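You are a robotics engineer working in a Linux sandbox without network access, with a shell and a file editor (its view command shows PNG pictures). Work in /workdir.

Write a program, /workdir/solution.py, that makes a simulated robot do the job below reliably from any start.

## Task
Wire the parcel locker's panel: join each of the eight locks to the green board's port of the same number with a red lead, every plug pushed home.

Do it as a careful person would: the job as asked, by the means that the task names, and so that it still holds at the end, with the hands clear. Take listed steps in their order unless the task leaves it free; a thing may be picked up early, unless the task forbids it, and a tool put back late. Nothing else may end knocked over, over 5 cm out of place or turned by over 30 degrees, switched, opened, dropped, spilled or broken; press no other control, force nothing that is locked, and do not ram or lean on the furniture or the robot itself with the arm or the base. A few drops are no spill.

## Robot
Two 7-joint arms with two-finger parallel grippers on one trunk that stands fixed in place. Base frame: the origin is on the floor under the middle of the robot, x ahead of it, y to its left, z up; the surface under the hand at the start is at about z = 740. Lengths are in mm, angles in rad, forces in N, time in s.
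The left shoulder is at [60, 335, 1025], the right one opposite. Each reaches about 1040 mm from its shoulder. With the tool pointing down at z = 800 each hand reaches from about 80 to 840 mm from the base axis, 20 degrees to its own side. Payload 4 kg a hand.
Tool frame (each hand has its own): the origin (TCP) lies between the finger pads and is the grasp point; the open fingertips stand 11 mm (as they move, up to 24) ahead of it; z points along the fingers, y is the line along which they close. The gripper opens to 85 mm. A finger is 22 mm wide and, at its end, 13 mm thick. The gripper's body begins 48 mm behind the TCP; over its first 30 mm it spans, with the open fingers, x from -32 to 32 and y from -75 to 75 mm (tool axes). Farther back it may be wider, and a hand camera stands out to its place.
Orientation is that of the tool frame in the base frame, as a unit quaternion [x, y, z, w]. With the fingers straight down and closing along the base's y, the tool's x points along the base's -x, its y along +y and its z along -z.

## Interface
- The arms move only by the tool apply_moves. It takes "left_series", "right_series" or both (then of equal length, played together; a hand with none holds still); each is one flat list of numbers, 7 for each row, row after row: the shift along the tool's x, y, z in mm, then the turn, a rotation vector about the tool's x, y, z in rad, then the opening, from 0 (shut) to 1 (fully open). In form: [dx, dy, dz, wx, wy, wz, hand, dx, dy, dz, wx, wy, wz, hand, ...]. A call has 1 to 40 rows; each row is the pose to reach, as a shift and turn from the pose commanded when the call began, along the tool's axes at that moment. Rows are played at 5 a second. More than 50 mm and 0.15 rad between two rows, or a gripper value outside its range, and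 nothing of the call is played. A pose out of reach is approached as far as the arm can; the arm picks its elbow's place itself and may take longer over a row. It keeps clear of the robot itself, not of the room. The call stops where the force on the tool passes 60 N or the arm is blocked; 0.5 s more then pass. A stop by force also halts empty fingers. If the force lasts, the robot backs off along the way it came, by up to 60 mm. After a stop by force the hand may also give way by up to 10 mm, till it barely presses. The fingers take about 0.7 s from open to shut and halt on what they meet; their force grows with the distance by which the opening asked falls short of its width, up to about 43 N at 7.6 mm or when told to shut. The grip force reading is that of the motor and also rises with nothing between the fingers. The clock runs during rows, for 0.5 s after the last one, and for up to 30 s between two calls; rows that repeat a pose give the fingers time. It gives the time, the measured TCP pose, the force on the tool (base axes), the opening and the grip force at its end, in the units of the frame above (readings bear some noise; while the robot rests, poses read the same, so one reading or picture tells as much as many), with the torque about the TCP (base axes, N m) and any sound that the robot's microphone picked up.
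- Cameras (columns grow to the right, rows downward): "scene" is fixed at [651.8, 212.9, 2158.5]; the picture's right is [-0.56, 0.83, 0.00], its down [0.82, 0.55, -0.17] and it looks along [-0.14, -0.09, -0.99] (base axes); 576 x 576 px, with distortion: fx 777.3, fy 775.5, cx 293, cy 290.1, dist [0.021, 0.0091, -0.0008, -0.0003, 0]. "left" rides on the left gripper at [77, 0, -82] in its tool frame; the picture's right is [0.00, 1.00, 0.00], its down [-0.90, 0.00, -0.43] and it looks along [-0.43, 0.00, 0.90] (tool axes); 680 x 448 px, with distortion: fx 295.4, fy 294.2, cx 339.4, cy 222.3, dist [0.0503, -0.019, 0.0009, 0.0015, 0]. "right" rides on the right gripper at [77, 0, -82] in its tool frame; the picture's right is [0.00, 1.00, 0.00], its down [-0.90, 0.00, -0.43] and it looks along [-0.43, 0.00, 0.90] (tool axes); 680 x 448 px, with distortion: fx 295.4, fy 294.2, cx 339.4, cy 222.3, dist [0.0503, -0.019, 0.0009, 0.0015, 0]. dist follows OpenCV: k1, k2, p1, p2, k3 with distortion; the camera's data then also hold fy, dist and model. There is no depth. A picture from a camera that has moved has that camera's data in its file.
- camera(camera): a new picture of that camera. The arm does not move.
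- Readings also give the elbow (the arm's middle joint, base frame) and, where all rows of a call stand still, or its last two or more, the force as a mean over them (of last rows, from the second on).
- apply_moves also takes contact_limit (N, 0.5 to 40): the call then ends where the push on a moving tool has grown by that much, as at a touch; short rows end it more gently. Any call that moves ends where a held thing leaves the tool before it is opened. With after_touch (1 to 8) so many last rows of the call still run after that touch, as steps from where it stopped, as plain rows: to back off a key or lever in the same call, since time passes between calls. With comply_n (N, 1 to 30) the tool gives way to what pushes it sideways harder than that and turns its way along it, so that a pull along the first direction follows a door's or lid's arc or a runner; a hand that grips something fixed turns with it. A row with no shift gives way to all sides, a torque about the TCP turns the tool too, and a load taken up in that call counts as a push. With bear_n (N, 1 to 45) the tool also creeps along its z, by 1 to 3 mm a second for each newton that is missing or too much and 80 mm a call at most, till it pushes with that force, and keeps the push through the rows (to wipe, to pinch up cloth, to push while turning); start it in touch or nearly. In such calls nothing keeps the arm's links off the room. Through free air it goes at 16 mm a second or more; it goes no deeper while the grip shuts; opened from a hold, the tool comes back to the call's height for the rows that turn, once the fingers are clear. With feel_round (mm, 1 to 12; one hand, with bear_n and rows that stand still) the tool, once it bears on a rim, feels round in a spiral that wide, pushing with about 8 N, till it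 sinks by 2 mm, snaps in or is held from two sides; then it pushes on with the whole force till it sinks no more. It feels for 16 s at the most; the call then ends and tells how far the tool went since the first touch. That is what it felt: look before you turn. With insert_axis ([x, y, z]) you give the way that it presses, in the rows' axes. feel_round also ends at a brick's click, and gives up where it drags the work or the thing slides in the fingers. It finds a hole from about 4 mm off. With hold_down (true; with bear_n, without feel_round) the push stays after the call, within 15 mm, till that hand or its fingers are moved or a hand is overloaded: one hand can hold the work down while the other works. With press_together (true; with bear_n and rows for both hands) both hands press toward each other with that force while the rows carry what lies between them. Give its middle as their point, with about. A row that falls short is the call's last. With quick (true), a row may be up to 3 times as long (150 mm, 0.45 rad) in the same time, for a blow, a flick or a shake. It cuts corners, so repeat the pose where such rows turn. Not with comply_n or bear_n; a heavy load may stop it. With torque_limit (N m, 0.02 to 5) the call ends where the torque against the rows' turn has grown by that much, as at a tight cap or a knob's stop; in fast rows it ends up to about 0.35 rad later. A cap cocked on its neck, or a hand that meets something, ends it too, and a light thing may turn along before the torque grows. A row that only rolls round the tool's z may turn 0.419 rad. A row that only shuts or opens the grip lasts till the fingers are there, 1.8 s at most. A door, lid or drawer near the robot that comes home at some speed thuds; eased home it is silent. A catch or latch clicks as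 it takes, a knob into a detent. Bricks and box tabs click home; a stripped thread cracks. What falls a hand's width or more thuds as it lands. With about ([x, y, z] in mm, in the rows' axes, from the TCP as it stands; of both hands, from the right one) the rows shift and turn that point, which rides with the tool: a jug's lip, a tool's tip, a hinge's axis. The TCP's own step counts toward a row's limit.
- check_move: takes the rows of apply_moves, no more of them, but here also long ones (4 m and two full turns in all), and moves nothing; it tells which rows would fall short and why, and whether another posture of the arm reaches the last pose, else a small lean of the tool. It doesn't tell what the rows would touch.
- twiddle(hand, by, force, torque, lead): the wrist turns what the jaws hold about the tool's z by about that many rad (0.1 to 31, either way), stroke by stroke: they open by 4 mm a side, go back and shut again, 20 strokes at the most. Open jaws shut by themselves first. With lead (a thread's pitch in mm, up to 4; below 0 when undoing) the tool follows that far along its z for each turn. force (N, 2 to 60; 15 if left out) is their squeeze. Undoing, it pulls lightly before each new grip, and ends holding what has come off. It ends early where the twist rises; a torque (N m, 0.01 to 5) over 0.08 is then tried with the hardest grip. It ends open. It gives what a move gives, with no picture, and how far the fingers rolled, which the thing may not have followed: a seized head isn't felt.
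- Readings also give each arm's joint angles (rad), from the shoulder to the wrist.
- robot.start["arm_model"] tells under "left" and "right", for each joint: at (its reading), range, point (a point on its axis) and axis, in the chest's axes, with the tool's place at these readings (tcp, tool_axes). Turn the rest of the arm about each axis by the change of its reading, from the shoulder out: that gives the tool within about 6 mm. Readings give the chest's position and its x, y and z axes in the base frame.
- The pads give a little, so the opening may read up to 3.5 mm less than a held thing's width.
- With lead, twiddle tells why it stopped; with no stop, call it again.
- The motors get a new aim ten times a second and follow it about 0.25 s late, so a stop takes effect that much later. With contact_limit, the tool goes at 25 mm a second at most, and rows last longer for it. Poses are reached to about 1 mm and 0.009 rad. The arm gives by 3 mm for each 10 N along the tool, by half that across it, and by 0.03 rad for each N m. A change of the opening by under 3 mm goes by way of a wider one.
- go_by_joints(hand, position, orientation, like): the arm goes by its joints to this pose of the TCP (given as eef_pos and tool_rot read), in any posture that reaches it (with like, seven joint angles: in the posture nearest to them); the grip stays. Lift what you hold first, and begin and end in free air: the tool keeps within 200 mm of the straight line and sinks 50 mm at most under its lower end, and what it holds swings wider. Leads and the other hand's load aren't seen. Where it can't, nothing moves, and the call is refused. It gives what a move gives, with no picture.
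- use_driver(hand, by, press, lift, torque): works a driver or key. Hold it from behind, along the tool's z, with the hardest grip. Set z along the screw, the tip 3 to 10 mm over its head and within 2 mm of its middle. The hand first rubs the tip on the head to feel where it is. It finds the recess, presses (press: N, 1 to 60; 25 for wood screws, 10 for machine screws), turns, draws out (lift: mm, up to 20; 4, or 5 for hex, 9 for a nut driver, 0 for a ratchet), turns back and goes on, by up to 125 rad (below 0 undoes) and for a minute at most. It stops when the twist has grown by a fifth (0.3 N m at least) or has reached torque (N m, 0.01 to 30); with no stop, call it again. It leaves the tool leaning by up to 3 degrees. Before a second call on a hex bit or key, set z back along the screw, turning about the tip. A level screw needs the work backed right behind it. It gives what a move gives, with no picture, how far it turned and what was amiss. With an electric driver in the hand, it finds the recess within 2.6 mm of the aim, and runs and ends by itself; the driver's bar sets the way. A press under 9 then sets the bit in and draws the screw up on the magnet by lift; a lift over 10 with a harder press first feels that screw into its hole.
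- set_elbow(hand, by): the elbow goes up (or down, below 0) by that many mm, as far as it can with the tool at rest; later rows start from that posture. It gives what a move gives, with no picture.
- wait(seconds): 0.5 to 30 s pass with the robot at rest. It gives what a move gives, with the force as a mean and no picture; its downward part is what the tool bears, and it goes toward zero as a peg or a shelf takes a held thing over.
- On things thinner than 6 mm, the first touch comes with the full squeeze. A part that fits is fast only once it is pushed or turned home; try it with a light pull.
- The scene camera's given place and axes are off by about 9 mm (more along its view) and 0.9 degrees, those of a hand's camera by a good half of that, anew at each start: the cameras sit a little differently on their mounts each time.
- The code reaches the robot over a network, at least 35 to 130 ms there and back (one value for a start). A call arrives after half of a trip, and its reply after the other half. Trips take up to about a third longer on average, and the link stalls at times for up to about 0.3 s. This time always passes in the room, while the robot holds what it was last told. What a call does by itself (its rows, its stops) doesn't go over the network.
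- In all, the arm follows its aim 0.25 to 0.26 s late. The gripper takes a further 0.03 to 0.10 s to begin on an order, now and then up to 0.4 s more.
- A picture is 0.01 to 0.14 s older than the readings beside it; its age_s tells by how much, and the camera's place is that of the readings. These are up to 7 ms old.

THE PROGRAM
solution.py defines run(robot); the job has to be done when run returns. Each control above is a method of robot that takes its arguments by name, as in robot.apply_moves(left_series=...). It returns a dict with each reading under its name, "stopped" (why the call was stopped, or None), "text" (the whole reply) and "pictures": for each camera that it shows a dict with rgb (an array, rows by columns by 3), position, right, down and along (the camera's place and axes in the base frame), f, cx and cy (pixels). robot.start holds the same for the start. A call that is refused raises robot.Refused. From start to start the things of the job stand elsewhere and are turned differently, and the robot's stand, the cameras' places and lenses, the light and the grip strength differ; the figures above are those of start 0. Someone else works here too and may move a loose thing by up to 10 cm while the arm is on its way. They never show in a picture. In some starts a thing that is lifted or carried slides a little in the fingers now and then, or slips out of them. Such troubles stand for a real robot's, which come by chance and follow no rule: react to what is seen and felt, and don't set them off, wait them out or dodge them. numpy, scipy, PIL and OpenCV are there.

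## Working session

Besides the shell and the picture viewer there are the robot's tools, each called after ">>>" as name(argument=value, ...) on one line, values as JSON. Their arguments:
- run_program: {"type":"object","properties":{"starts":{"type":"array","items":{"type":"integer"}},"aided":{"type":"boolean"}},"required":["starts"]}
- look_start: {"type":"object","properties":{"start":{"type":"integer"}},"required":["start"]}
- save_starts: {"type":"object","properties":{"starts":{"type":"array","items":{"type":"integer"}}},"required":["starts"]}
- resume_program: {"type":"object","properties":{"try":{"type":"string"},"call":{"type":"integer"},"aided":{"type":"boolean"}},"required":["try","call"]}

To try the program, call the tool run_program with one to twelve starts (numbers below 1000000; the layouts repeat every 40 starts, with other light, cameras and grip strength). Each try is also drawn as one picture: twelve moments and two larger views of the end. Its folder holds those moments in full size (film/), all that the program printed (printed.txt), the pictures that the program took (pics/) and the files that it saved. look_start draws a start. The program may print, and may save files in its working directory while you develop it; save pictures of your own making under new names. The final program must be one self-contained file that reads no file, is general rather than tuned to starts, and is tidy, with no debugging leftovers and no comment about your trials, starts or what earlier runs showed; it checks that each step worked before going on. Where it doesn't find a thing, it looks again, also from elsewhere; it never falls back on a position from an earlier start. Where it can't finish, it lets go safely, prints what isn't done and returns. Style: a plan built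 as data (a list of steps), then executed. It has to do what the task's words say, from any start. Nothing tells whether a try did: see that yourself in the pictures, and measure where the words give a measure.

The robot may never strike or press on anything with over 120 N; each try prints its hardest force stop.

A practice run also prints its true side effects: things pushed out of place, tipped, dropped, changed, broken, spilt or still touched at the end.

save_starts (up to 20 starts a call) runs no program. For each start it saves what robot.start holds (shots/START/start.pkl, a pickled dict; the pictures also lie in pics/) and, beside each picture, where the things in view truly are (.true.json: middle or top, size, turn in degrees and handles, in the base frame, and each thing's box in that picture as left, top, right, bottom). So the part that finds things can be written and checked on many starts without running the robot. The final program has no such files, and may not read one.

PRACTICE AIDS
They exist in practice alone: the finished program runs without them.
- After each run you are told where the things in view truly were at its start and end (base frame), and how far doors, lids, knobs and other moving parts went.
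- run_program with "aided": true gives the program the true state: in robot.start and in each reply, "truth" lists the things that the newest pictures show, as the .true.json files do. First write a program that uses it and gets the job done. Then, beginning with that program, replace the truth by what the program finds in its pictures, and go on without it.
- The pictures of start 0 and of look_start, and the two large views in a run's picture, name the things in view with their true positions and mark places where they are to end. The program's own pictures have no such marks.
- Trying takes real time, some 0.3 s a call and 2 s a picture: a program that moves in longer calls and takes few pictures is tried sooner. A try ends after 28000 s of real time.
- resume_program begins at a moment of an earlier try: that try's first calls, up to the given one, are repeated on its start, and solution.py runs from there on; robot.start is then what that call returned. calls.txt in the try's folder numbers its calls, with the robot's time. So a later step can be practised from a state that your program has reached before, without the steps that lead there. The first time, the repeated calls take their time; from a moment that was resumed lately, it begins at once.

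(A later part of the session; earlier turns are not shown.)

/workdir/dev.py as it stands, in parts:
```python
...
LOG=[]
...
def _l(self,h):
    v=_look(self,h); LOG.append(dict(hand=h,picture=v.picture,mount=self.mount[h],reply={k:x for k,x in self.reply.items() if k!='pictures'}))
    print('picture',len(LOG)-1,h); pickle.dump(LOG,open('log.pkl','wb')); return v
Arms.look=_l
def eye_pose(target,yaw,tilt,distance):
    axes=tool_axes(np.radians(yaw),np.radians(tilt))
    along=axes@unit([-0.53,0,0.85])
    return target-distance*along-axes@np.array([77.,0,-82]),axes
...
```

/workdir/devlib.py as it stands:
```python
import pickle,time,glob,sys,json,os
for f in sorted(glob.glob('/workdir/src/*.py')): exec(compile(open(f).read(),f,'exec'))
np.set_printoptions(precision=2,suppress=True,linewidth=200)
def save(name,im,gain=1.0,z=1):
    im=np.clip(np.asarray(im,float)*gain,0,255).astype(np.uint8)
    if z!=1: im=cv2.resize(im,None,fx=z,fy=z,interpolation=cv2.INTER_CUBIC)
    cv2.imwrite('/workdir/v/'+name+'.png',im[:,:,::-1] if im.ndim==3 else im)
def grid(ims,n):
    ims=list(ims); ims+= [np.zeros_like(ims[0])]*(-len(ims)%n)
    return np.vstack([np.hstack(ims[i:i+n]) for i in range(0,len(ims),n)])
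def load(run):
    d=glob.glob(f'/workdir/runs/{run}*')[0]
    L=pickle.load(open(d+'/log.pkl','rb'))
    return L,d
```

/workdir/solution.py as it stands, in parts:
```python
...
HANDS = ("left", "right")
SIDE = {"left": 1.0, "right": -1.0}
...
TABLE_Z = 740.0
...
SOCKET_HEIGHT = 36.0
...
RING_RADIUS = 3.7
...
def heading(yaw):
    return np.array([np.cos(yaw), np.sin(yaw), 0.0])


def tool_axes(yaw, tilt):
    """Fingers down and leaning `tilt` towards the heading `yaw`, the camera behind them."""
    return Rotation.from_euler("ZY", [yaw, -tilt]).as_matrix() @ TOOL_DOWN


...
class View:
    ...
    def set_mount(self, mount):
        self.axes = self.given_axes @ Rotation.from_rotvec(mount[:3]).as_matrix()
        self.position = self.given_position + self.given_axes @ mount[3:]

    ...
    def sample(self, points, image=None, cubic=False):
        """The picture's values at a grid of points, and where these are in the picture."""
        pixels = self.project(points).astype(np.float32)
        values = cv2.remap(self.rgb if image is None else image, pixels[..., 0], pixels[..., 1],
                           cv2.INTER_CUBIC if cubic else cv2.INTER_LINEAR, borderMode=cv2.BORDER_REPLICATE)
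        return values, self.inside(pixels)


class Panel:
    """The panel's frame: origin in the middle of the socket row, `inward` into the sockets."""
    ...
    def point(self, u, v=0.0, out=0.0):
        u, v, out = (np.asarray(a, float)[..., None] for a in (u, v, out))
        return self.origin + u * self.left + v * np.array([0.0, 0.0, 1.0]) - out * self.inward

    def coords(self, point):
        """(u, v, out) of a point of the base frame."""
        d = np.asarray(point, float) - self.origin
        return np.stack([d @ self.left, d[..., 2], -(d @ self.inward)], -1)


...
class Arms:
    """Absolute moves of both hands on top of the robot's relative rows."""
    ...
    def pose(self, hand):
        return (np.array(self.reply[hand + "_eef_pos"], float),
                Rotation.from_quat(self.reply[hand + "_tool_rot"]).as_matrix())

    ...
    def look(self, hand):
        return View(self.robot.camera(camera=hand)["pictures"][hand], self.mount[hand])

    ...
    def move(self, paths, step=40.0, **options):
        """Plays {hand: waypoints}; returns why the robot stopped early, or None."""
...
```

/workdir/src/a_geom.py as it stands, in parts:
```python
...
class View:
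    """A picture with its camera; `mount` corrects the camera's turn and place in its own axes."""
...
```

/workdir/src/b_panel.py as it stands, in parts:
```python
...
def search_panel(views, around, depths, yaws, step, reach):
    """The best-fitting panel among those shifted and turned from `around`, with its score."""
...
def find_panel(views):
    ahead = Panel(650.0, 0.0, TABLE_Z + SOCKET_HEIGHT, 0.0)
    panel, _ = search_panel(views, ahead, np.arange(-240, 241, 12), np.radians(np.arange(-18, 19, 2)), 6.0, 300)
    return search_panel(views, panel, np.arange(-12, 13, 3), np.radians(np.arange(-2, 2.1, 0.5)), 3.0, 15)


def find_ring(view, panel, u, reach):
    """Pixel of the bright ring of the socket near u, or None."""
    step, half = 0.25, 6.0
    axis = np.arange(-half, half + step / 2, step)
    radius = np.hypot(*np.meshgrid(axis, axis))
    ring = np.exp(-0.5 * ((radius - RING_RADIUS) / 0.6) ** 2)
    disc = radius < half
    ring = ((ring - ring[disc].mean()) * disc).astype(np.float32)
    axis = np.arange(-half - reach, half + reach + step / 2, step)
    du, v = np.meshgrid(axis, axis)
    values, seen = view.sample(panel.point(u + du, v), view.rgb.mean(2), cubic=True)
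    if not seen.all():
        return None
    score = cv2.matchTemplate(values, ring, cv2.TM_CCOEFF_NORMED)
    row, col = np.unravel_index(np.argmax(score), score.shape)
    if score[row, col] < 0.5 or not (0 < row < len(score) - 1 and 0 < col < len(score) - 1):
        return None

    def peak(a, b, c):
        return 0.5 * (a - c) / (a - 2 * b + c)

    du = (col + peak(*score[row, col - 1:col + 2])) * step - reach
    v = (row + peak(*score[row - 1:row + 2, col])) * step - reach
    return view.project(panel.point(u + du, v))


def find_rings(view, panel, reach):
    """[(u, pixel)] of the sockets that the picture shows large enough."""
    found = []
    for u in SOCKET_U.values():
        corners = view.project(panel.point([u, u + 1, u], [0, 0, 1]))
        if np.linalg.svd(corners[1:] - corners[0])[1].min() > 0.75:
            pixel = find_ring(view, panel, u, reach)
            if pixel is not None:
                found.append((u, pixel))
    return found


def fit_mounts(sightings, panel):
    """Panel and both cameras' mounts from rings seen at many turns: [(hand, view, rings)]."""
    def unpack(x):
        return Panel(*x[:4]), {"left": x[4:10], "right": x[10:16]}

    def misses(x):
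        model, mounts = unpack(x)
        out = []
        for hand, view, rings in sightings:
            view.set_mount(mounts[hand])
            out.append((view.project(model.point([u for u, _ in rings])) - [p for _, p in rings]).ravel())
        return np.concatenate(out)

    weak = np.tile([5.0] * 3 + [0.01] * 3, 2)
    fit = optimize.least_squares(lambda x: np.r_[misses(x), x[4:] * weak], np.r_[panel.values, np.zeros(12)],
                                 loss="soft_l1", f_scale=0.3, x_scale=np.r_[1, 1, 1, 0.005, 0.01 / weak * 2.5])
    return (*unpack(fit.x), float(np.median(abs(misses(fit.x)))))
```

>>> run_program(starts=[0])

```text
start 0: the program ran to its end; ended at 39 s after 31 calls; force stops 0; side effects: lock lead5 lock is still touched; picture: runs/005_start0/film.png
truly, at the start (base frame, mm): lock lead middle [304.0, 359.0, 743.0]; barrel plug middle [418.0, 386.0, 746.0], turned -88.0 degrees; barrel plug middle [420.0, 339.0, 746.0], turned -88.0 degrees; lock lead middle [416.0, 275.0, 743.0]; barrel plug middle [518.0, 335.0, 746.0], turned -71.0 degrees; barrel plug middle [533.0, 290.0, 746.0], turned -71.0 degrees; lock lead middle [329.0, 166.0, 744.0]; barrel plug middle [441.0, 204.0, 746.0], turned -82.0 degrees; barrel plug middle [445.0, 156.0, 747.0], turned -85.0 degrees; lock lead middle [386.0, 121.0, 743.0]; barrel plug middle [502.0, 105.0, 746.0], turned -109.0 degrees; barrel plug middle [487.0, 61.0, 746.0], turned -109.0 degrees; lock lead middle [390.0, 31.0, 743.0]; barrel plug middle [501.0, -6.0, 746.0], turned -120.0 degrees; barrel plug middle [478.0, -46.0, 746.0], turned -120.0 degrees; lock lead middle [343.0, -133.0, 744.0]
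truly, at the end (base frame, mm): lock lead middle [304.0, 359.0, 743.0]; lock lead middle [416.0, 275.0, 743.0]; barrel plug middle [518.0, 335.0, 746.0], turned -71.0 degrees; barrel plug middle [533.0, 290.0, 746.0], turned -71.0 degrees; lock lead middle [329.0, 166.0, 744.0]; barrel plug middle [441.0, 204.0, 746.0], turned -82.0 degrees; barrel plug middle [445.0, 156.0, 747.0], turned -85.0 degrees; lock lead middle [386.0, 121.0, 743.0]; barrel plug middle [502.0, 105.0, 746.0], turned -109.0 degrees; barrel plug middle [487.0, 61.0, 746.0], turned -109.0 degrees; lock lead middle [437.0, -6.0, 751.0]; barrel plug middle [546.0, -4.0, 747.0], turned -109.0 degrees; barrel plug middle [554.0, -20.0, 777.0], turned -90.0 degrees; lock lead middle [343.0, -133.0, 744.0]; barrel plug middle [457.0, -94.0, 746.0], turned -82.0 degrees; barrel plug middle [457.0, -140.0, 747.0], turned -78.0 degrees
4  0.4  0.9  2.3] 
out -4
t=16.2 r [551.8 -20.7 795.7] err [-1.7  0.2 -0.2] rot [ 2.  5. -6.] F [-2.6 -2.  -0.5] open 13.1 43.2 q [ 0.4  0.9 -0.3  1.4  0.4  0.9  2.3] 
out -6
t=17.6 r [552.7 -20.8 795.6] err [-2.8  0.1 -0.3] rot [ 0.  9. -6.] F [-5.6 -2.9  0.6] open 13.1 43.2 q [ 0.4  0.9 -0.3  1.4  0.4  0.9  2.3] 
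out -8
t=19.1 r [553.8 -20.8 795.7] err [-3.7  0.1 -0.2] rot [ 0.  9. -4.] F [-5.7 -3.1  1.2] open 13.1 42.4 q [ 0.4  0.9 -0.3  1.4  0.4  0.9  2.3] 
out -9.5
t=20.7 r [554.5 -20.6 795.6] err [-4.5  0.3 -0.3] rot [ 0. 11. -4.] F [-7.8 -3.6  1.5] open 13.1 42.7 q [ 0.4  0.9 -0.3  1.4  0.4  0.9  2.3] 
out -11
t=22.2 r [555.  -20.5 795.6] err [-5.5  0.4 -0.3] rot [-2. 11. -6.] F [-9.2 -4.6  2. ] open 13.1 42.6 q [ 0.4  0.9 -0.3  1.4  0.4  0.9  2.3] 
out -12.5
t=23.6 r [555.3 -20.7 795.9] err [-6.7  0.2 -0. ] rot [-2. 13. -4.] F [-9.5 -3.9  2.9] open 13.1 43.3 q [ 0.4  0.9 -0.4  1.4  0.4  0.9  2.3] 
out -14
t=25.1 r [558.4 -20.9 795.8] err [-5.1  0.  -0.1] rot [ 0. 11. -4.] F [-8.1 -2.8  1.9] open 13.1 42.7 q [ 0.4  0.9 -0.4  1.4  0.4  0.9  2.3] 
   >> ['heard: snap']
picture 5 right
picture 6 left
out -10
t=26.9 r [558.3 -21.  795.6] err [-1.2 -0.1 -0.3] rot [ 2.  5. -4.] F [-2.3 -2.7 -0.7] open 13.1 42.6 q [ 0.4  0.9 -0.3  1.4  0.4  0.9  2.3] 
out -8
t=28.3 r [558.3 -21.  795.6] err [ 0.8 -0.1 -0.3] rot [ 4.  3. -6.] F [ 2.4 -0.4 -3.1] open 13.1 43.3 q [ 0.4  0.9 -0.3  1.4  0.4  0.9  2.3] 
out -7
t=29.8 r [558.2 -21.  795.5] err [ 1.7 -0.1 -0.4] rot [ 4.  1. -6.] F [ 5.1  0.  -3.6] open 13.1 43.0 q [ 0.4  0.9 -0.3  1.4  0.4  0.9  2.3] 
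out -6
t=31.2 r [558.2 -21.  795.5] err [ 2.7 -0.1 -0.4] rot [ 4. -3. -6.] F [ 6.9  0.5 -5.3] open 13.1 42.5 q [ 0.4  0.9 -0.3  1.4  0.4  0.9  2.3] 
out -5
t=32.7 r [558.1 -21.  795.4] err [ 3.6 -0.1 -0.5] rot [ 4. -3. -4.] F [ 7.3  0.1 -4.1] open 13.1 42.8 q [ 0.4  0.9 -0.3  1.4  0.4  0.9  2.3] 
out -4
t=34.1 r [557.9 -21.  795.4] err [ 4.4 -0.1 -0.5] rot [ 4. -3. -6.] F [ 8.3 -0.8 -4.4] open 13.1 42.7 q [ 0.4  0.9 -0.3  1.4  0.4  0.9  2.3] 
out -3
t=35.6 r [556.4 -20.9 795.5] err [ 3.9  0.  -0.4] rot [ 4. -3. -6.] F [ 7.2 -0.4 -5.4] open 13.1 42.8 q [ 0.4  0.9 -0.3  1.4  0.4  0.9  2.3] 
out -1
t=37.1 r [549.7 -20.7 795.7] err [-0.8  0.2 -0.2] rot [ 4.  3. -4.] F [ 0.4  0.1 -0.2] open 13.1 43.1 q [ 0.4  0.9 -0.3  1.4  0.4  0.9  2.3] 
   >> ['heard: pop']
out 2
t=38.6 r [546.9 -20.1 796.5] err [-0.6  0.8  0.6] rot [ 4.  3. -4.] F [ 0.6  0.2 -0.6] open 13.1 42.4 q [ 0.4  0.9 -0.3  1.4  0.4  0.9  2.2] 
picture 7 right
```

```bash
cd /workdir; head -45 runs/005*/printed.txt | cut -c1-200; python3 -c "
from devlib import *
L,d=load('005')
save('a',grid([l['picture']['rgb'] for l in L],3),1.5)"
```

```text
t=4.0 r [473.4 -43.  826.4] err [0. 0. 0.] rot [0. 0. 0.] F [0.9 0.8 0.5] open 24.3 0.1 q [ 0.5  0.7 -0.2  1.6  0.3  0.8  1.7] fell short
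t=4.0 l [496.6 171.5 906. ] err [0. 0. 0.] rot [0. 0. 0.] F [ 1.3 -0.6  0.7] open 85.4 0.1 q [-0.3  1.6 -2.2  1.7  1.5  2.   3.1] fell short
   >> ['left hand out of reach, approached as far as the arm can: row 11 (row 11: joint 6, 7 at its end (1 is at the shoulder); short by 7.0 mm and 0.035 rad)']
picture 0 right
t=5.7 r [471.7 -42.9 765.9] err [-0.4 -0.3 -0.3] rot [-2. -1.  1.] F [0.7 0.2 0.8] open 24.3 0.1 q [ 0.6  0.8 -0.2  1.7  0.3  0.7  1.7] 
picture 1 right
t=7.3 r [471.5 -43.  766.1] err [-0.6 -0.4 -0.1] rot [-2. -1.  1.] F [0.5 0.  0.3] open 13.1 42.8 q [ 0.6  0.8 -0.2  1.7  0.3  0.7  1.7] 
picture 2 right
tip in tool [-28.71   0.64  22.75]
t=9.9 r [542.7 -21.2 795.7] err [-1.8 -0.3 -0.2] rot [ 4.  5. -4.] F [-1.   0.3 -0.2] open 13.1 42.7 q [ 0.4  0.9 -0.3  1.4  0.4  0.8  2.2] 
picture 3 right
picture 4 left
out 2
t=11.6 r [546.2 -20.1 796. ] err [-1.3  0.8  0.1] rot [ 4.  3. -4.] F [-0.1 -0.4  0.2] open 13.1 42.7 q [ 0.4  0.9 -0.3  1.4  0.4  0.9  2.2] 
out 0
t=13.2 r [548.3 -20.  795.7] err [-1.2  0.9 -0.2] rot [ 4.  3. -4.] F [-0.7  0.1 -0.2] open 13.1 42.5 q [ 0.4  0.9 -0.3  1.4  0.4  0.9  2.3] 
out -2
t=14.7 r [550.3 -20.8 795.5] err [-1.2  0.1 -0.4] rot [ 2.  5. -6.] F [-0.7 -2.2 -0.6] open 13.1 43.0 q [ 0.4  0.9 -0.3  1.4  0.4  0.9  2.3] 
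out -4
t=16.2 r [551.8 -20.7 795.7] err [-1.7  0.2 -0.2] rot [ 2.  5. -6.] F [-2.6 -2.  -0.5] open 13.1 43.2 q [ 0.4  0.9 -0.3  1.4  0.4  0.9  2.3] 
out -6
t=17.6 r [552.7 -20.8 795.6] err [-2.8  0.1 -0.3] rot [ 0.  9. -6.] F [-5.6 -2.9  0.6] open 13.1 43.2 q [ 0.4  0.9 -0.3  1.4  0.4  0.9  2.3] 
out -8
t=19.1 r [553.8 -20.8 795.7] err [-3.7  0.1 -0.2] rot [ 0.  9. -4.] F [-5.7 -3.1  1.2] open 13.1 42.4 q [ 0.4  0.9 -0.3  1.4  0.4  0.9  2.3] 
out -9.5
t=20.7 r [554.5 -20.6 795.6] err [-4.5  0.3 -0.3] rot [ 0. 11. -4.] F [-7.8 -3.6  1.5] open 13.1 42.7 q [ 0.4  0.9 -0.3  1.4  0.4  0.9  2.3] 
out -11
t=22.2 r [555.  -20.5 795.6] err [-5.5  0.4 -0.3] rot [-2. 11. -6.] F [-9.2 -4.6  2. ] open 13.1 42.6 q [ 0.4  0.9 -0.3  1.4  0.4  0.9  2.3] 
out -12.5
t=23.6 r [555.3 -20.7 795.9] err [-6.7  0.2 -0. ] rot [-2. 13. -4.] F [-9.5 -3.9  2.9] open 13.1 43.3 q [ 0.4  0.9 -0.4  1.4  0.4  0.9  2.3] 
out -14
t=25.1 r [558.4 -20.9 795.8] err [-5.1  0.  -0.1] rot [ 0. 11. -4.] F [-8.1 -2.8  1.9] open 13.1 42.7 q [ 0.4  0.9 -0.4  1.4  0.4  0.9  2.3] 
   >> ['heard: snap']
picture 5 right
picture 6 left
out -10
t=26.9 r [558.3 -21.  795.6] err [-1.2 -0.1 -0.3] rot [ 2.  5. -4.] F [-2.3 -2.7 -0.7] open 13.1 42.6 q [ 0.4  0.9 -0.3  1.4  0.4  0.9  2.3] 
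out -8
t=28.3 r [558.3 -21.  795.6] err [ 0.8 -0.1 -0.3] rot [ 4.  3. -6.] F [ 2.4 -0.4 -3.1] open 13.1 43.3 q [ 0.4  0.9 -0.3  1.4  0.4  0.9  2.3] 
out -7
t=29.8 r [558.2 -21.  795.5] err [ 1.7 -0.1 -0.4] rot [ 4.  1. -6.] F [ 5.1  0.  -3.6] open 13.1 43.0 q [ 0.4  0.9 -0.3  1.4  0.4  0.9  2.3] 
out -6
t=31.2 r [558.2 -21.  795.5] err [ 2.7 -0.1 -0.4] rot [ 4. -3. -6.] F [ 6.9  0.5 -5.3] open 13.1 42.5 q [ 0.4  0.9 -0.3  1.4  0.4  0.9  2.3] 
out -5
t=32.7 r [558.1 -21.  795.4] err [ 3.6 -0.1 -0.5] rot [ 4. -3. -4.] F [ 7.3  0.1 -4.1] open 13.1 42.8 q [ 0.4  0.9 -0.3  1.4  0.4  0.9  2.3] 
```

View /workdir/v/a.png

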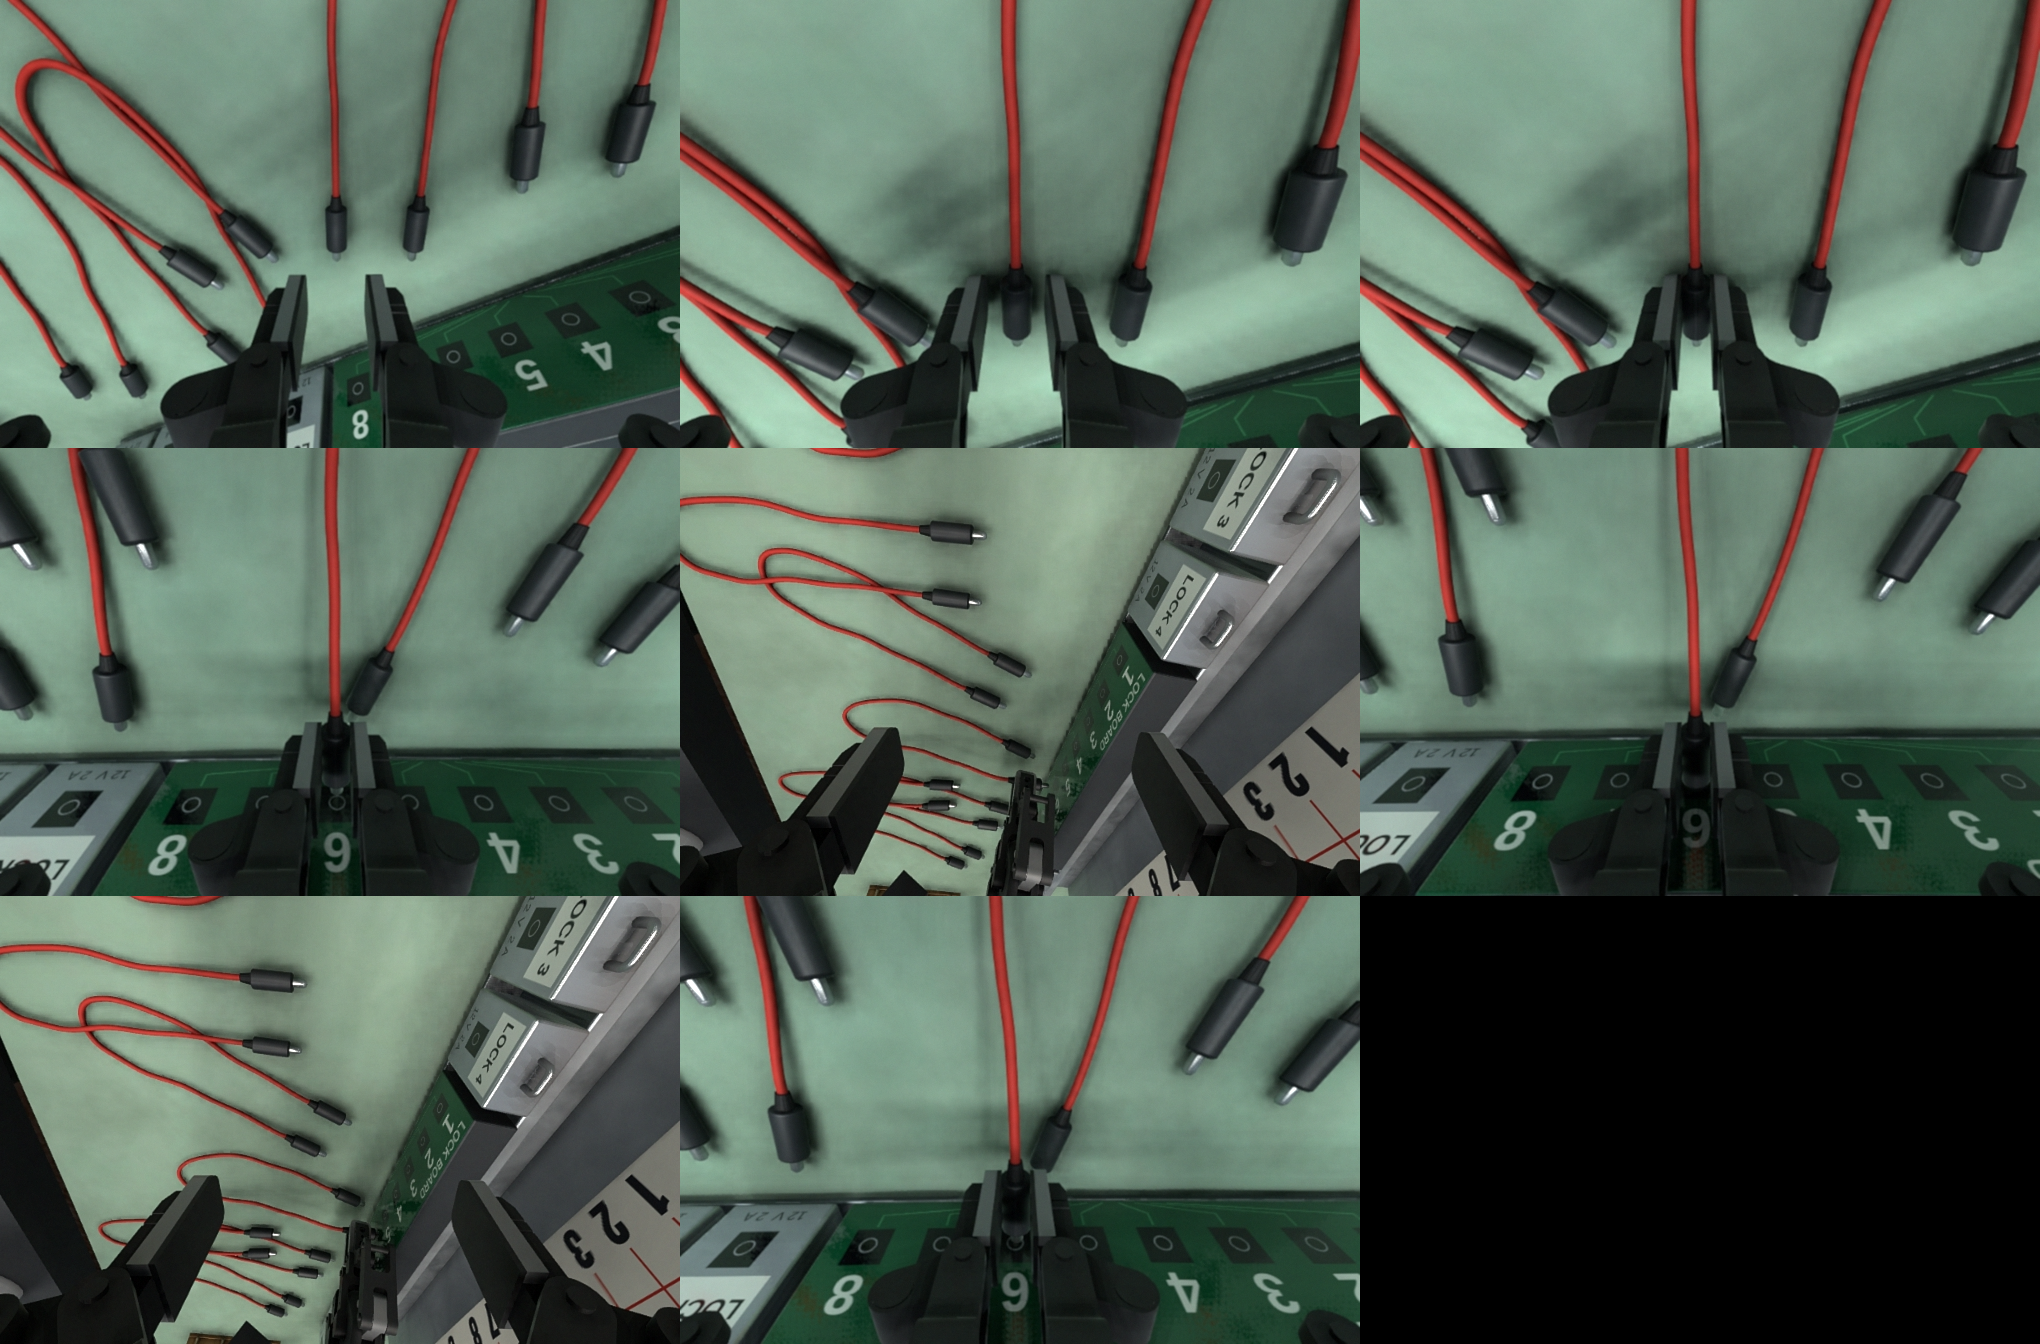

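```bash
cd /workdir; cat > exp.py <<'E'
def run(robot):
    arms=Arms(robot)
    pv,arms.mount=pickle.load(open('/workdir/runs/004_start0/cal.pkl','rb')); P=Panel(*pv)
    tilt=np.radians(5)
    def top(h,y):
        arms.move({h:[([500,y,900],tool_axes(0,np.radians(-10)),60)]}); arms.look(h)
    def do(h,c,yaw,u,back=40):
        yaw=np.radians(yaw); c=np.array([*c,746.])
        A=tool_axes(yaw,tilt); g=c-5*heading(yaw); tcp=g-A[:,2]*20.3
        arms.move({h:[(tcp+[0,0,60],A,24),(tcp+[0,0,10],A,24),(tcp,A,24),(None,None,None),(None,None,0),(None,None,0),(None,None,0)]})
        p0,a0=arms.pose(h)
        tip=a0.T@(c+23.5*heading(yaw)-p0)
        B=tool_axes(P.yaw,tilt)
        def at(out): return P.point(u,0,out)-B@np.array([tip[0],0,tip[2]])
        out0=max(P.coords(c)[2]-23.5,back)
        arms.move({h:[(tcp+[0,0,30],None,0),(at(out0),B,0),(at(3),B,0)]},step=25)
        arms.move({h:[(at(-24),B,0)]},step=2,contact_limit=18)
        p,_=arms.pose(h); print('depth',P.coords(p+arms.pose(h)[1]@tip))
        arms.move({h:[(at(-9),B,0),(None,None,0),(None,None,22),(None,None,22),(None,None,22),(at(-9)+[0,0,40],None,22)]},step=20)
    do('left',(518,335),19,361); top('left',300)
    do('left',(502,105),-19,175); top('left',200)
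    do('right',(478,-46),-30,-237); top('right',-130)
    do('left',(418,386),2,299); top('left',280)
E
cat src/*.py dev.py exp.py > solution.py
cat >> devlib.py <<'E'
def ortho(v,P,res=1.0,U=(-300,300),O=(-30,330),z=743,uc=None):
    if uc is None: uc=P.coords(v.position)[0]
    u,o=np.meshgrid(np.arange(uc+U[1],uc+U[0],-res),np.arange(O[0],O[1],res))
    im,seen=v.sample(P.point(u,z-P.origin[2],o)); return im*seen[...,None]
E
```

```text
(no output)
```

>>> run_program(starts=[0])

```text
start 0: the program ran to its end; ended at 56 s after 24 calls; force stops 0; side effects: none; picture: runs/006_start0/film.png
truly, at the start (base frame, mm): lock lead middle [304.0, 359.0, 743.0]; barrel plug middle [418.0, 386.0, 746.0], turned -88.0 degrees; barrel plug middle [420.0, 339.0, 746.0], turned -88.0 degrees; lock lead middle [416.0, 275.0, 743.0]; barrel plug middle [518.0, 335.0, 746.0], turned -71.0 degrees; barrel plug middle [533.0, 290.0, 746.0], turned -71.0 degrees; lock lead middle [329.0, 166.0, 744.0]; barrel plug middle [441.0, 204.0, 746.0], turned -82.0 degrees; barrel plug middle [445.0, 156.0, 747.0], turned -85.0 degrees; lock lead middle [386.0, 121.0, 743.0]; barrel plug middle [502.0, 105.0, 746.0], turned -109.0 degrees; barrel plug middle [487.0, 61.0, 746.0], turned -109.0 degrees; lock lead middle [390.0, 31.0, 743.0]; barrel plug middle [501.0, -6.0, 746.0], turned -120.0 degrees; barrel plug middle [478.0, -46.0, 746.0], turned -120.0 degrees; lock lead middle [343.0, -133.0, 744.0]
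truly, at the end (base frame, mm): lock lead middle [445.0, 321.0, 751.0]; barrel plug middle [567.0, 329.0, 776.0], turned -90.0 degrees; barrel plug middle [546.0, 324.0, 747.0], turned -70.0 degrees; lock lead middle [463.0, 326.0, 767.0]; barrel plug middle [567.0, 391.0, 776.0], turned -90.0 degrees; barrel plug middle [561.0, 273.0, 748.0], turned -95.0 degrees; lock lead middle [338.0, 186.0, 744.0]; barrel plug middle [442.0, 207.0, 746.0], turned -89.0 degrees; barrel plug middle [459.0, 195.0, 747.0], turned -90.0 degrees; lock lead middle [433.0, 153.0, 751.0]; barrel plug middle [567.0, 205.0, 776.0], turned -89.0 degrees; barrel plug middle [505.0, 44.0, 747.0], turned -123.0 degrees; lock lead middle [436.0, -141.0, 754.0]; barrel plug middle [504.0, -10.0, 747.0], turned -49.0 degrees; barrel plug middle [567.0, -207.0, 776.0], turned -90.0 degrees; lock lead middle [343.0, -134.0, 744.0]
7.9 767.3] err [0.4 0.7 1.1] rot [-6. -5. -1.] F [ 0.5 -0.1 -0.4] open 12.8 42.7 q [ 0.1  0.8 -0.5  1.8  0.7  0.6  2.4] 
t=20.6 l [548.6 204.7 797.9] err [ 1.6 -0.4  0.6] rot [-4. -3. -2.] F [-0.1  0.2 -0.7] open 12.8 42.7 q [-0.   0.8 -0.5  1.7  0.6  0.7  2.4] 
t=23.9 l [560.3 205.3 797.6] err [0. 0. 0.] rot [0. 0. 0.] F [-0.5 -0.8 -2.1] open 12.8 43.3 q [-0.1  0.8 -0.5  1.7  0.6  0.7  2.4] stopped in row 13 (left hand): the force on the tool changed by as muc
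   >> ['heard: snap']
depth [174.41   0.15 -10.14]
t=26.2 l [558.2 206.  838.9] err [-0.8  0.9  1.6] rot [ -6. -13.   6.] F [-0.4  0.  -0.4] open 22.2 0.0 q [-0.1  0.7 -0.5  1.7  0.5  0.8  2.4] 
t=27.4 l [498.  200.4 902.2] err [-2.   0.4  2.2] rot [ -7. -10.   9.] F [0.1 0.1 0.8] open 60.4 0.0 q [-0.1  0.7 -0.7  1.5  0.3  1.2  2.6] 
picture 1 left
t=31.7 r [473.8 -42.6 767. ] err [1.7 0.  0.8] rot [1. 0. 1.] F [ 0.  -1.1  0. ] open 12.8 43.0 q [ 0.6  0.8 -0.2  1.7  0.3  0.7  1.7] 
t=35.1 r [ 547.6 -206.5  797.4] err [-0.6  0.4  0.6] rot [-2. -3. -2.] F [-1.1 -0.1  0.8] open 12.8 43.1 q [ 0.   0.8 -0.4  1.7  0.5  0.7  2.5] 
t=38.4 r [ 561.4 -206.9  796.6] err [0. 0. 0.] rot [0. 0. 0.] F [-2.4 -0.6  0.3] open 12.8 42.5 q [ 0.   0.8 -0.4  1.7  0.5  0.7  2.5] stopped in row 13 (right hand): the force on the tool changed by as mu
   >> ['heard: snap']
depth [-237.98   -0.26  -10.09]
t=40.8 r [ 560.  -206.4  838. ] err [-0.2  0.5  1.2] rot [ 4. -3. -2.] F [ 0.7 -0.7  0.9] open 22.7 0.0 q [-0.   0.7 -0.4  1.6  0.4  0.8  2.5] 
t=42.0 r [ 500.5 -128.8  900.8] err [0.5 1.2 0.8] rot [ 4. -6.  2.] F [-0.4 -0.7 -0.4] open 60.6 0.0 q [ 0.1  0.7 -0.5  1.4  0.3  1.2  2.5] 
picture 2 right
t=46.3 l [408.3 383.8 765.2] err [-2.9 -2.  -1. ] rot [-6. -7.  9.] F [-0.4  0.7  0.4] open 13.1 42.6 q [-0.4  0.6 -0.3  2.3  0.7  0.3  2.5] 
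t=49.2 l [540.8 327.9 795.4] err [-3.  -1.2  0.2] rot [-3. -3. 12.] F [-0.6  0.2 -0.1] open 13.1 42.7 q [-0.3  0.7 -0.5  1.8  0.6  0.6  2.6] 
t=52.8 l [556.9 328.8 795.4] err [0. 0. 0.] rot [0. 0. 0.] F [-2.1 -0.5 -0.8] open 13.1 42.6 q [-0.3  0.8 -0.5  1.7  0.6  0.7  2.7] stopped in row 14 (left hand): the force on the tool changed by as muc
   >> ['heard: snap']
depth [300.59  -0.04  -9.9 ]
t=55.0 l [555.  330.1 837.6] err [-0.8  1.   2.4] rot [  0. -17.  -2.] F [-0.4 -0.2  0. ] open 22.5 0.0 q [-0.4  0.7 -0.6  1.7  0.5  0.8  2.7] 
t=56.3 l [498.8 280.4 901.3] err [-1.2  0.4  1.3] rot [  2. -18.   2.] F [-0.6  0.2 -1.4] open 60.4 0.2 q [-0.3  0.7 -0.7  1.6  0.4  1.2  2.7] 
picture 3 left
```

```bash
cd /workdir; head -24 runs/006*/printed.txt | cut -c1-200; python3 -c "
from devlib import *
L,d=load('006')
P=Panel(*pickle.load(open('/workdir/runs/004_start0/cal.pkl','rb'))[0])
save('a',grid([ortho(View(l['picture'],l['mount']),P,0.75) for l in L],2),1.5)"
```

```text
t=4.7 l [511.2 331.7 765.9] err [-0.4 -1.1 -0.3] rot [-1.  4.  4.] F [ 1.3 -0.6  0.6] open 12.8 42.1 q [-0.   0.7 -0.1  1.9  0.2  0.4  2.6] 
t=6.8 l [544.8 390.1 794.5] err [-1.1 -1.  -1.1] rot [-0. -3.  4.] F [ 0.4 -0.2 -1.2] open 12.8 42.3 q [-0.4  0.7 -0.5  1.8  0.5  0.6  2.8] 
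t=10.2 l [559.6 391.  795.3] err [0. 0. 0.] rot [0. 0. 0.] F [-0.7 -0.9 -0.8] open 12.8 42.8 q [-0.5  0.8 -0.5  1.7  0.6  0.7  2.8] stopped in row 14 (left hand): the force on the tool changed by as m
   >> ['heard: snap']
depth [361.77  -0.42 -10.59]
t=12.5 l [559.  390.5 836.2] err [ 1.1 -0.6  0.6] rot [ 0. -7. -0.] F [-0.2  0.   1.2] open 22.4 0.0 q [-0.5  0.7 -0.6  1.7  0.5  0.8  2.8] 
t=14.1 l [501.8 298.1 901. ] err [ 1.8 -1.9  1. ] rot [-2. -6. -2.] F [-0.2  0.8 -0.2] open 60.4 0.1 q [-0.3  0.7 -0.6  1.5  0.4  1.2  2.7] 
picture 0 left
t=18.2 l [496.  107.9 767.3] err [0.4 0.7 1.1] rot [-6. -5. -1.] F [ 0.5 -0.1 -0.4] open 12.8 42.7 q [ 0.1  0.8 -0.5  1.8  0.7  0.6  2.4] 
t=20.6 l [548.6 204.7 797.9] err [ 1.6 -0.4  0.6] rot [-4. -3. -2.] F [-0.1  0.2 -0.7] open 12.8 42.7 q [-0.   0.8 -0.5  1.7  0.6  0.7  2.4] 
t=23.9 l [560.3 205.3 797.6] err [0. 0. 0.] rot [0. 0. 0.] F [-0.5 -0.8 -2.1] open 12.8 43.3 q [-0.1  0.8 -0.5  1.7  0.6  0.7  2.4] stopped in row 13 (left hand): the force on the tool changed by as m
   >> ['heard: snap']
depth [174.41   0.15 -10.14]
t=26.2 l [558.2 206.  838.9] err [-0.8  0.9  1.6] rot [ -6. -13.   6.] F [-0.4  0.  -0.4] open 22.2 0.0 q [-0.1  0.7 -0.5  1.7  0.5  0.8  2.4] 
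t=27.4 l [498.  200.4 902.2] err [-2.   0.4  2.2] rot [ -7. -10.   9.] F [0.1 0.1 0.8] open 60.4 0.0 q [-0.1  0.7 -0.7  1.5  0.3  1.2  2.6] 
picture 1 left
t=31.7 r [473.8 -42.6 767. ] err [1.7 0.  0.8] rot [1. 0. 1.] F [ 0.  -1.1  0. ] open 12.8 43.0 q [ 0.6  0.8 -0.2  1.7  0.3  0.7  1.7] 
t=35.1 r [ 547.6 -206.5  797.4] err [-0.6  0.4  0.6] rot [-2. -3. -2.] F [-1.1 -0.1  0.8] open 12.8 43.1 q [ 0.   0.8 -0.4  1.7  0.5  0.7  2.5] 
t=38.4 r [ 561.4 -206.9  796.6] err [0. 0. 0.] rot [0. 0. 0.] F [-2.4 -0.6  0.3] open 12.8 42.5 q [ 0.   0.8 -0.4  1.7  0.5  0.7  2.5] stopped in row 13 (right hand): the force on the tool changed by 
   >> ['heard: snap']
depth [-237.98   -0.26  -10.09]
t=40.8 r [ 560.  -206.4  838. ] err [-0.2  0.5  1.2] rot [ 4. -3. -2.] F [ 0.7 -0.7  0.9] open 22.7 0.0 q [-0.   0.7 -0.4  1.6  0.4  0.8  2.5] 
t=42.0 r [ 500.5 -128.8  900.8] err [0.5 1.2 0.8] rot [ 4. -6.  2.] F [-0.4 -0.7 -0.4] open 60.6 0.0 q [ 0.1  0.7 -0.5  1.4  0.3  1.2  2.5] 
picture 2 right
```

View /workdir/v/a.png

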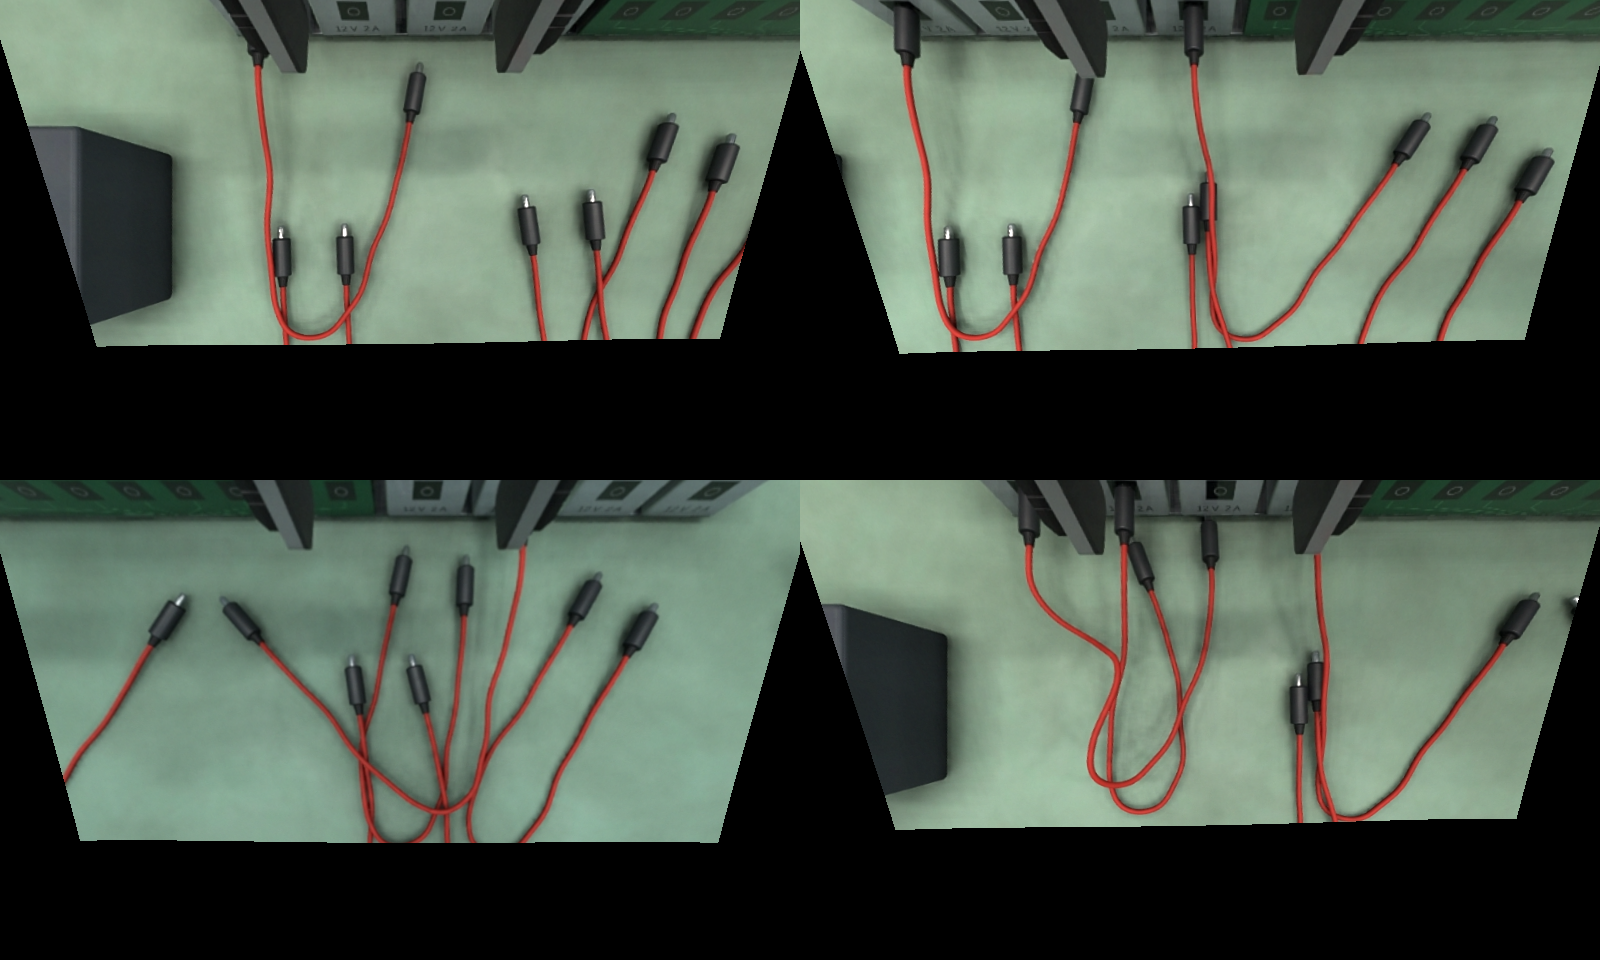

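```bash
cd /workdir
python3 - <<'E'
s=open('src/b_panel.py').read()
a=s.index("def find_ring(view"); b=s.index("    row, col = np.unravel_index")
s=s[:a]+'''def find_ring(view, panel, u, reach):
    """Pixel of the bright ring of the socket near u, or None. A wide search also asks for its dark square."""
    step, half = 0.25, (12.0 if reach > 4 else 6.0)
    axis = np.arange(-half, half + step / 2, step)
    du, v = np.meshgrid(axis, axis)
    model = np.exp(-0.5 * ((np.hypot(du, v) - RING_RADIUS) / 0.7) ** 2) + 0.6 * (np.maximum(abs(du), abs(v)) > 9)
    axis = np.arange(-half - reach, half + reach + step / 2, step)
    du, v = np.meshgrid(axis, axis)
    values, seen = view.sample(panel.point(u + du, v), np.log(view.rgb[..., 1] + 15), cubic=True)
    if not seen.all():
        return None
    score = cv2.matchTemplate(values, model.astype(np.float32), cv2.TM_CCOEFF_NORMED)
'''+s[b:]
s=s.replace("score[row, col] < 0.5 or","score[row, col] < 0.55 or").replace(".min() > 0.75:",".min() > 0.6:")
s=s.replace("""    fit = optimize.least_squares(lambda x: np.r_[misses(x), x[4:] * weak], np.r_[panel.values, np.zeros(12)],
""","""    fit = optimize.least_squares(lambda x: np.r_[misses(x), x[4:] * weak, 0.3 * (x[2] - TABLE_Z - SOCKET_HEIGHT)],
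                                 np.r_[panel.values, np.zeros(12)],
""")
s+='''

def calibrate(shots, panel):
    """Panel, mounts, the rings' median miss and their count for each hand, from [(hand, view)]."""
    for reach in (10.0, 5.0, 2.0):
        sightings = []
        for hand, view in shots:
            near = panel
            if reach > 5:
                near, _ = search_panel([view], panel, np.arange(-21, 22, 3), [0.0], 3.0, 15)
            rings = find_rings(view, near, reach)
            if rings:
                sightings.append((hand, view, rings))
        if not sightings:
            return panel, None, np.inf, {}
        panel, mounts, miss = fit_mounts(sightings, panel)
        for hand, view in shots:
            view.set_mount(mounts[hand])
    counts = {hand: sorted(len(rings) for h, _, rings in sightings if h == hand) for hand in HANDS}
    return panel, mounts, miss, counts
'''
open('src/b_panel.py','w').write(s)
s=open('dev.py').read()
s=s[:s.index("def eye_pose")]
s=s.replace("print('picture',len(LOG)-1,h); pickle.dump(LOG,open('log.pkl','wb')); return v","pickle.dump(LOG[-1],open('log.pkl','ab')); print('picture',len(LOG)-1,h); return v")
open('dev.py','w').write(s)
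s=open('devlib.py').read()
s=s.replace("""    L=pickle.load(open(d+'/log.pkl','rb'))
""","""    L=[]; f=open(d+'/log.pkl','rb')
    try:
        while True:
            x=pickle.load(f); L+= x if isinstance(x,list) else [x]
    except EOFError: pass
""")
open('devlib.py','w').write(s)
E
cat > a.py <<'E'
from devlib import *
np.set_printoptions(precision=3)
for r,x,y in [('004_start0',587,30),('004_start1',731,-18)]:
    L,d=load(r); t=time.time()
    p,m,miss,c=calibrate([(l['hand'],View(l['picture'])) for l in L],Panel(x,y,776,0))
    print(p.values,m,miss,c,time.time()-t)
E
python3 a.py
cat > exp.py <<'E'
CAMERA=np.array([77.,0,-82])
def eye(panel,u,out,height,yaw=0,tilt=0):
    axes=tool_axes(panel.yaw+np.radians(yaw),np.radians(tilt))
    return panel.point(u,height-SOCKET_HEIGHT,out)-axes@CAMERA,axes,85
def run(robot):
    arms=Arms(robot)
    panel,score=find_panel([View(arms.robot.start['pictures'][h]) for h in HANDS])
    shots=[]
    for u,out,height,yaw,tilt in [(220,190,200,0,18),(130,125,200,40,10),(290,140,200,-30,10),(250,110,215,0,-3)]:
        arms.move({h:[eye(panel,SIDE[h]*u,out,height,SIDE[h]*yaw,tilt)] for h in HANDS})
        shots+=[(h,arms.look(h)) for h in HANDS]
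    panel,arms.mount,miss,counts=calibrate(shots,panel)
    np.set_printoptions(precision=3); print('CAL',panel.values,arms.mount,miss,counts); np.set_printoptions(precision=1)
    pickle.dump((panel.values,arms.mount),open('cal.pkl','wb'))
    for ul,ur,out,height in [(330,-110,172,230),(110,-330,172,230),(220,-220,330,280)]:
        arms.move({'left':[eye(panel,ul,out,height)],'right':[eye(panel,ur,out,height)]})
        for h in HANDS: arms.look(h)
E
cat src/*.py dev.py exp.py > solution.py
```

```text
[580.055  30.085 775.847   0.   ] {'left': array([-0.001,  0.001, -0.019,  0.482,  1.145,  7.419]), 'right': array([ 0.012, -0.004,  0.005,  2.247, -3.728,  1.225])} 0.08532713111007695 {'left': [2, 4, 5, 8, 10], 'right': [1, 3, 5, 6, 10, 11]} 5.506227731704712
[730.293 -19.176 776.016  -0.001] {'left': array([-0.003, -0.004, -0.002,  2.52 ,  0.648, -9.46 ]), 'right': array([-0.001, -0.001, -0.01 , -1.894, -2.353,  1.349])} 0.12533219505291981 {'left': [4, 4, 4, 5, 8, 10], 'right': [4, 4, 4, 6, 8, 10]} 6.190901756286621
```

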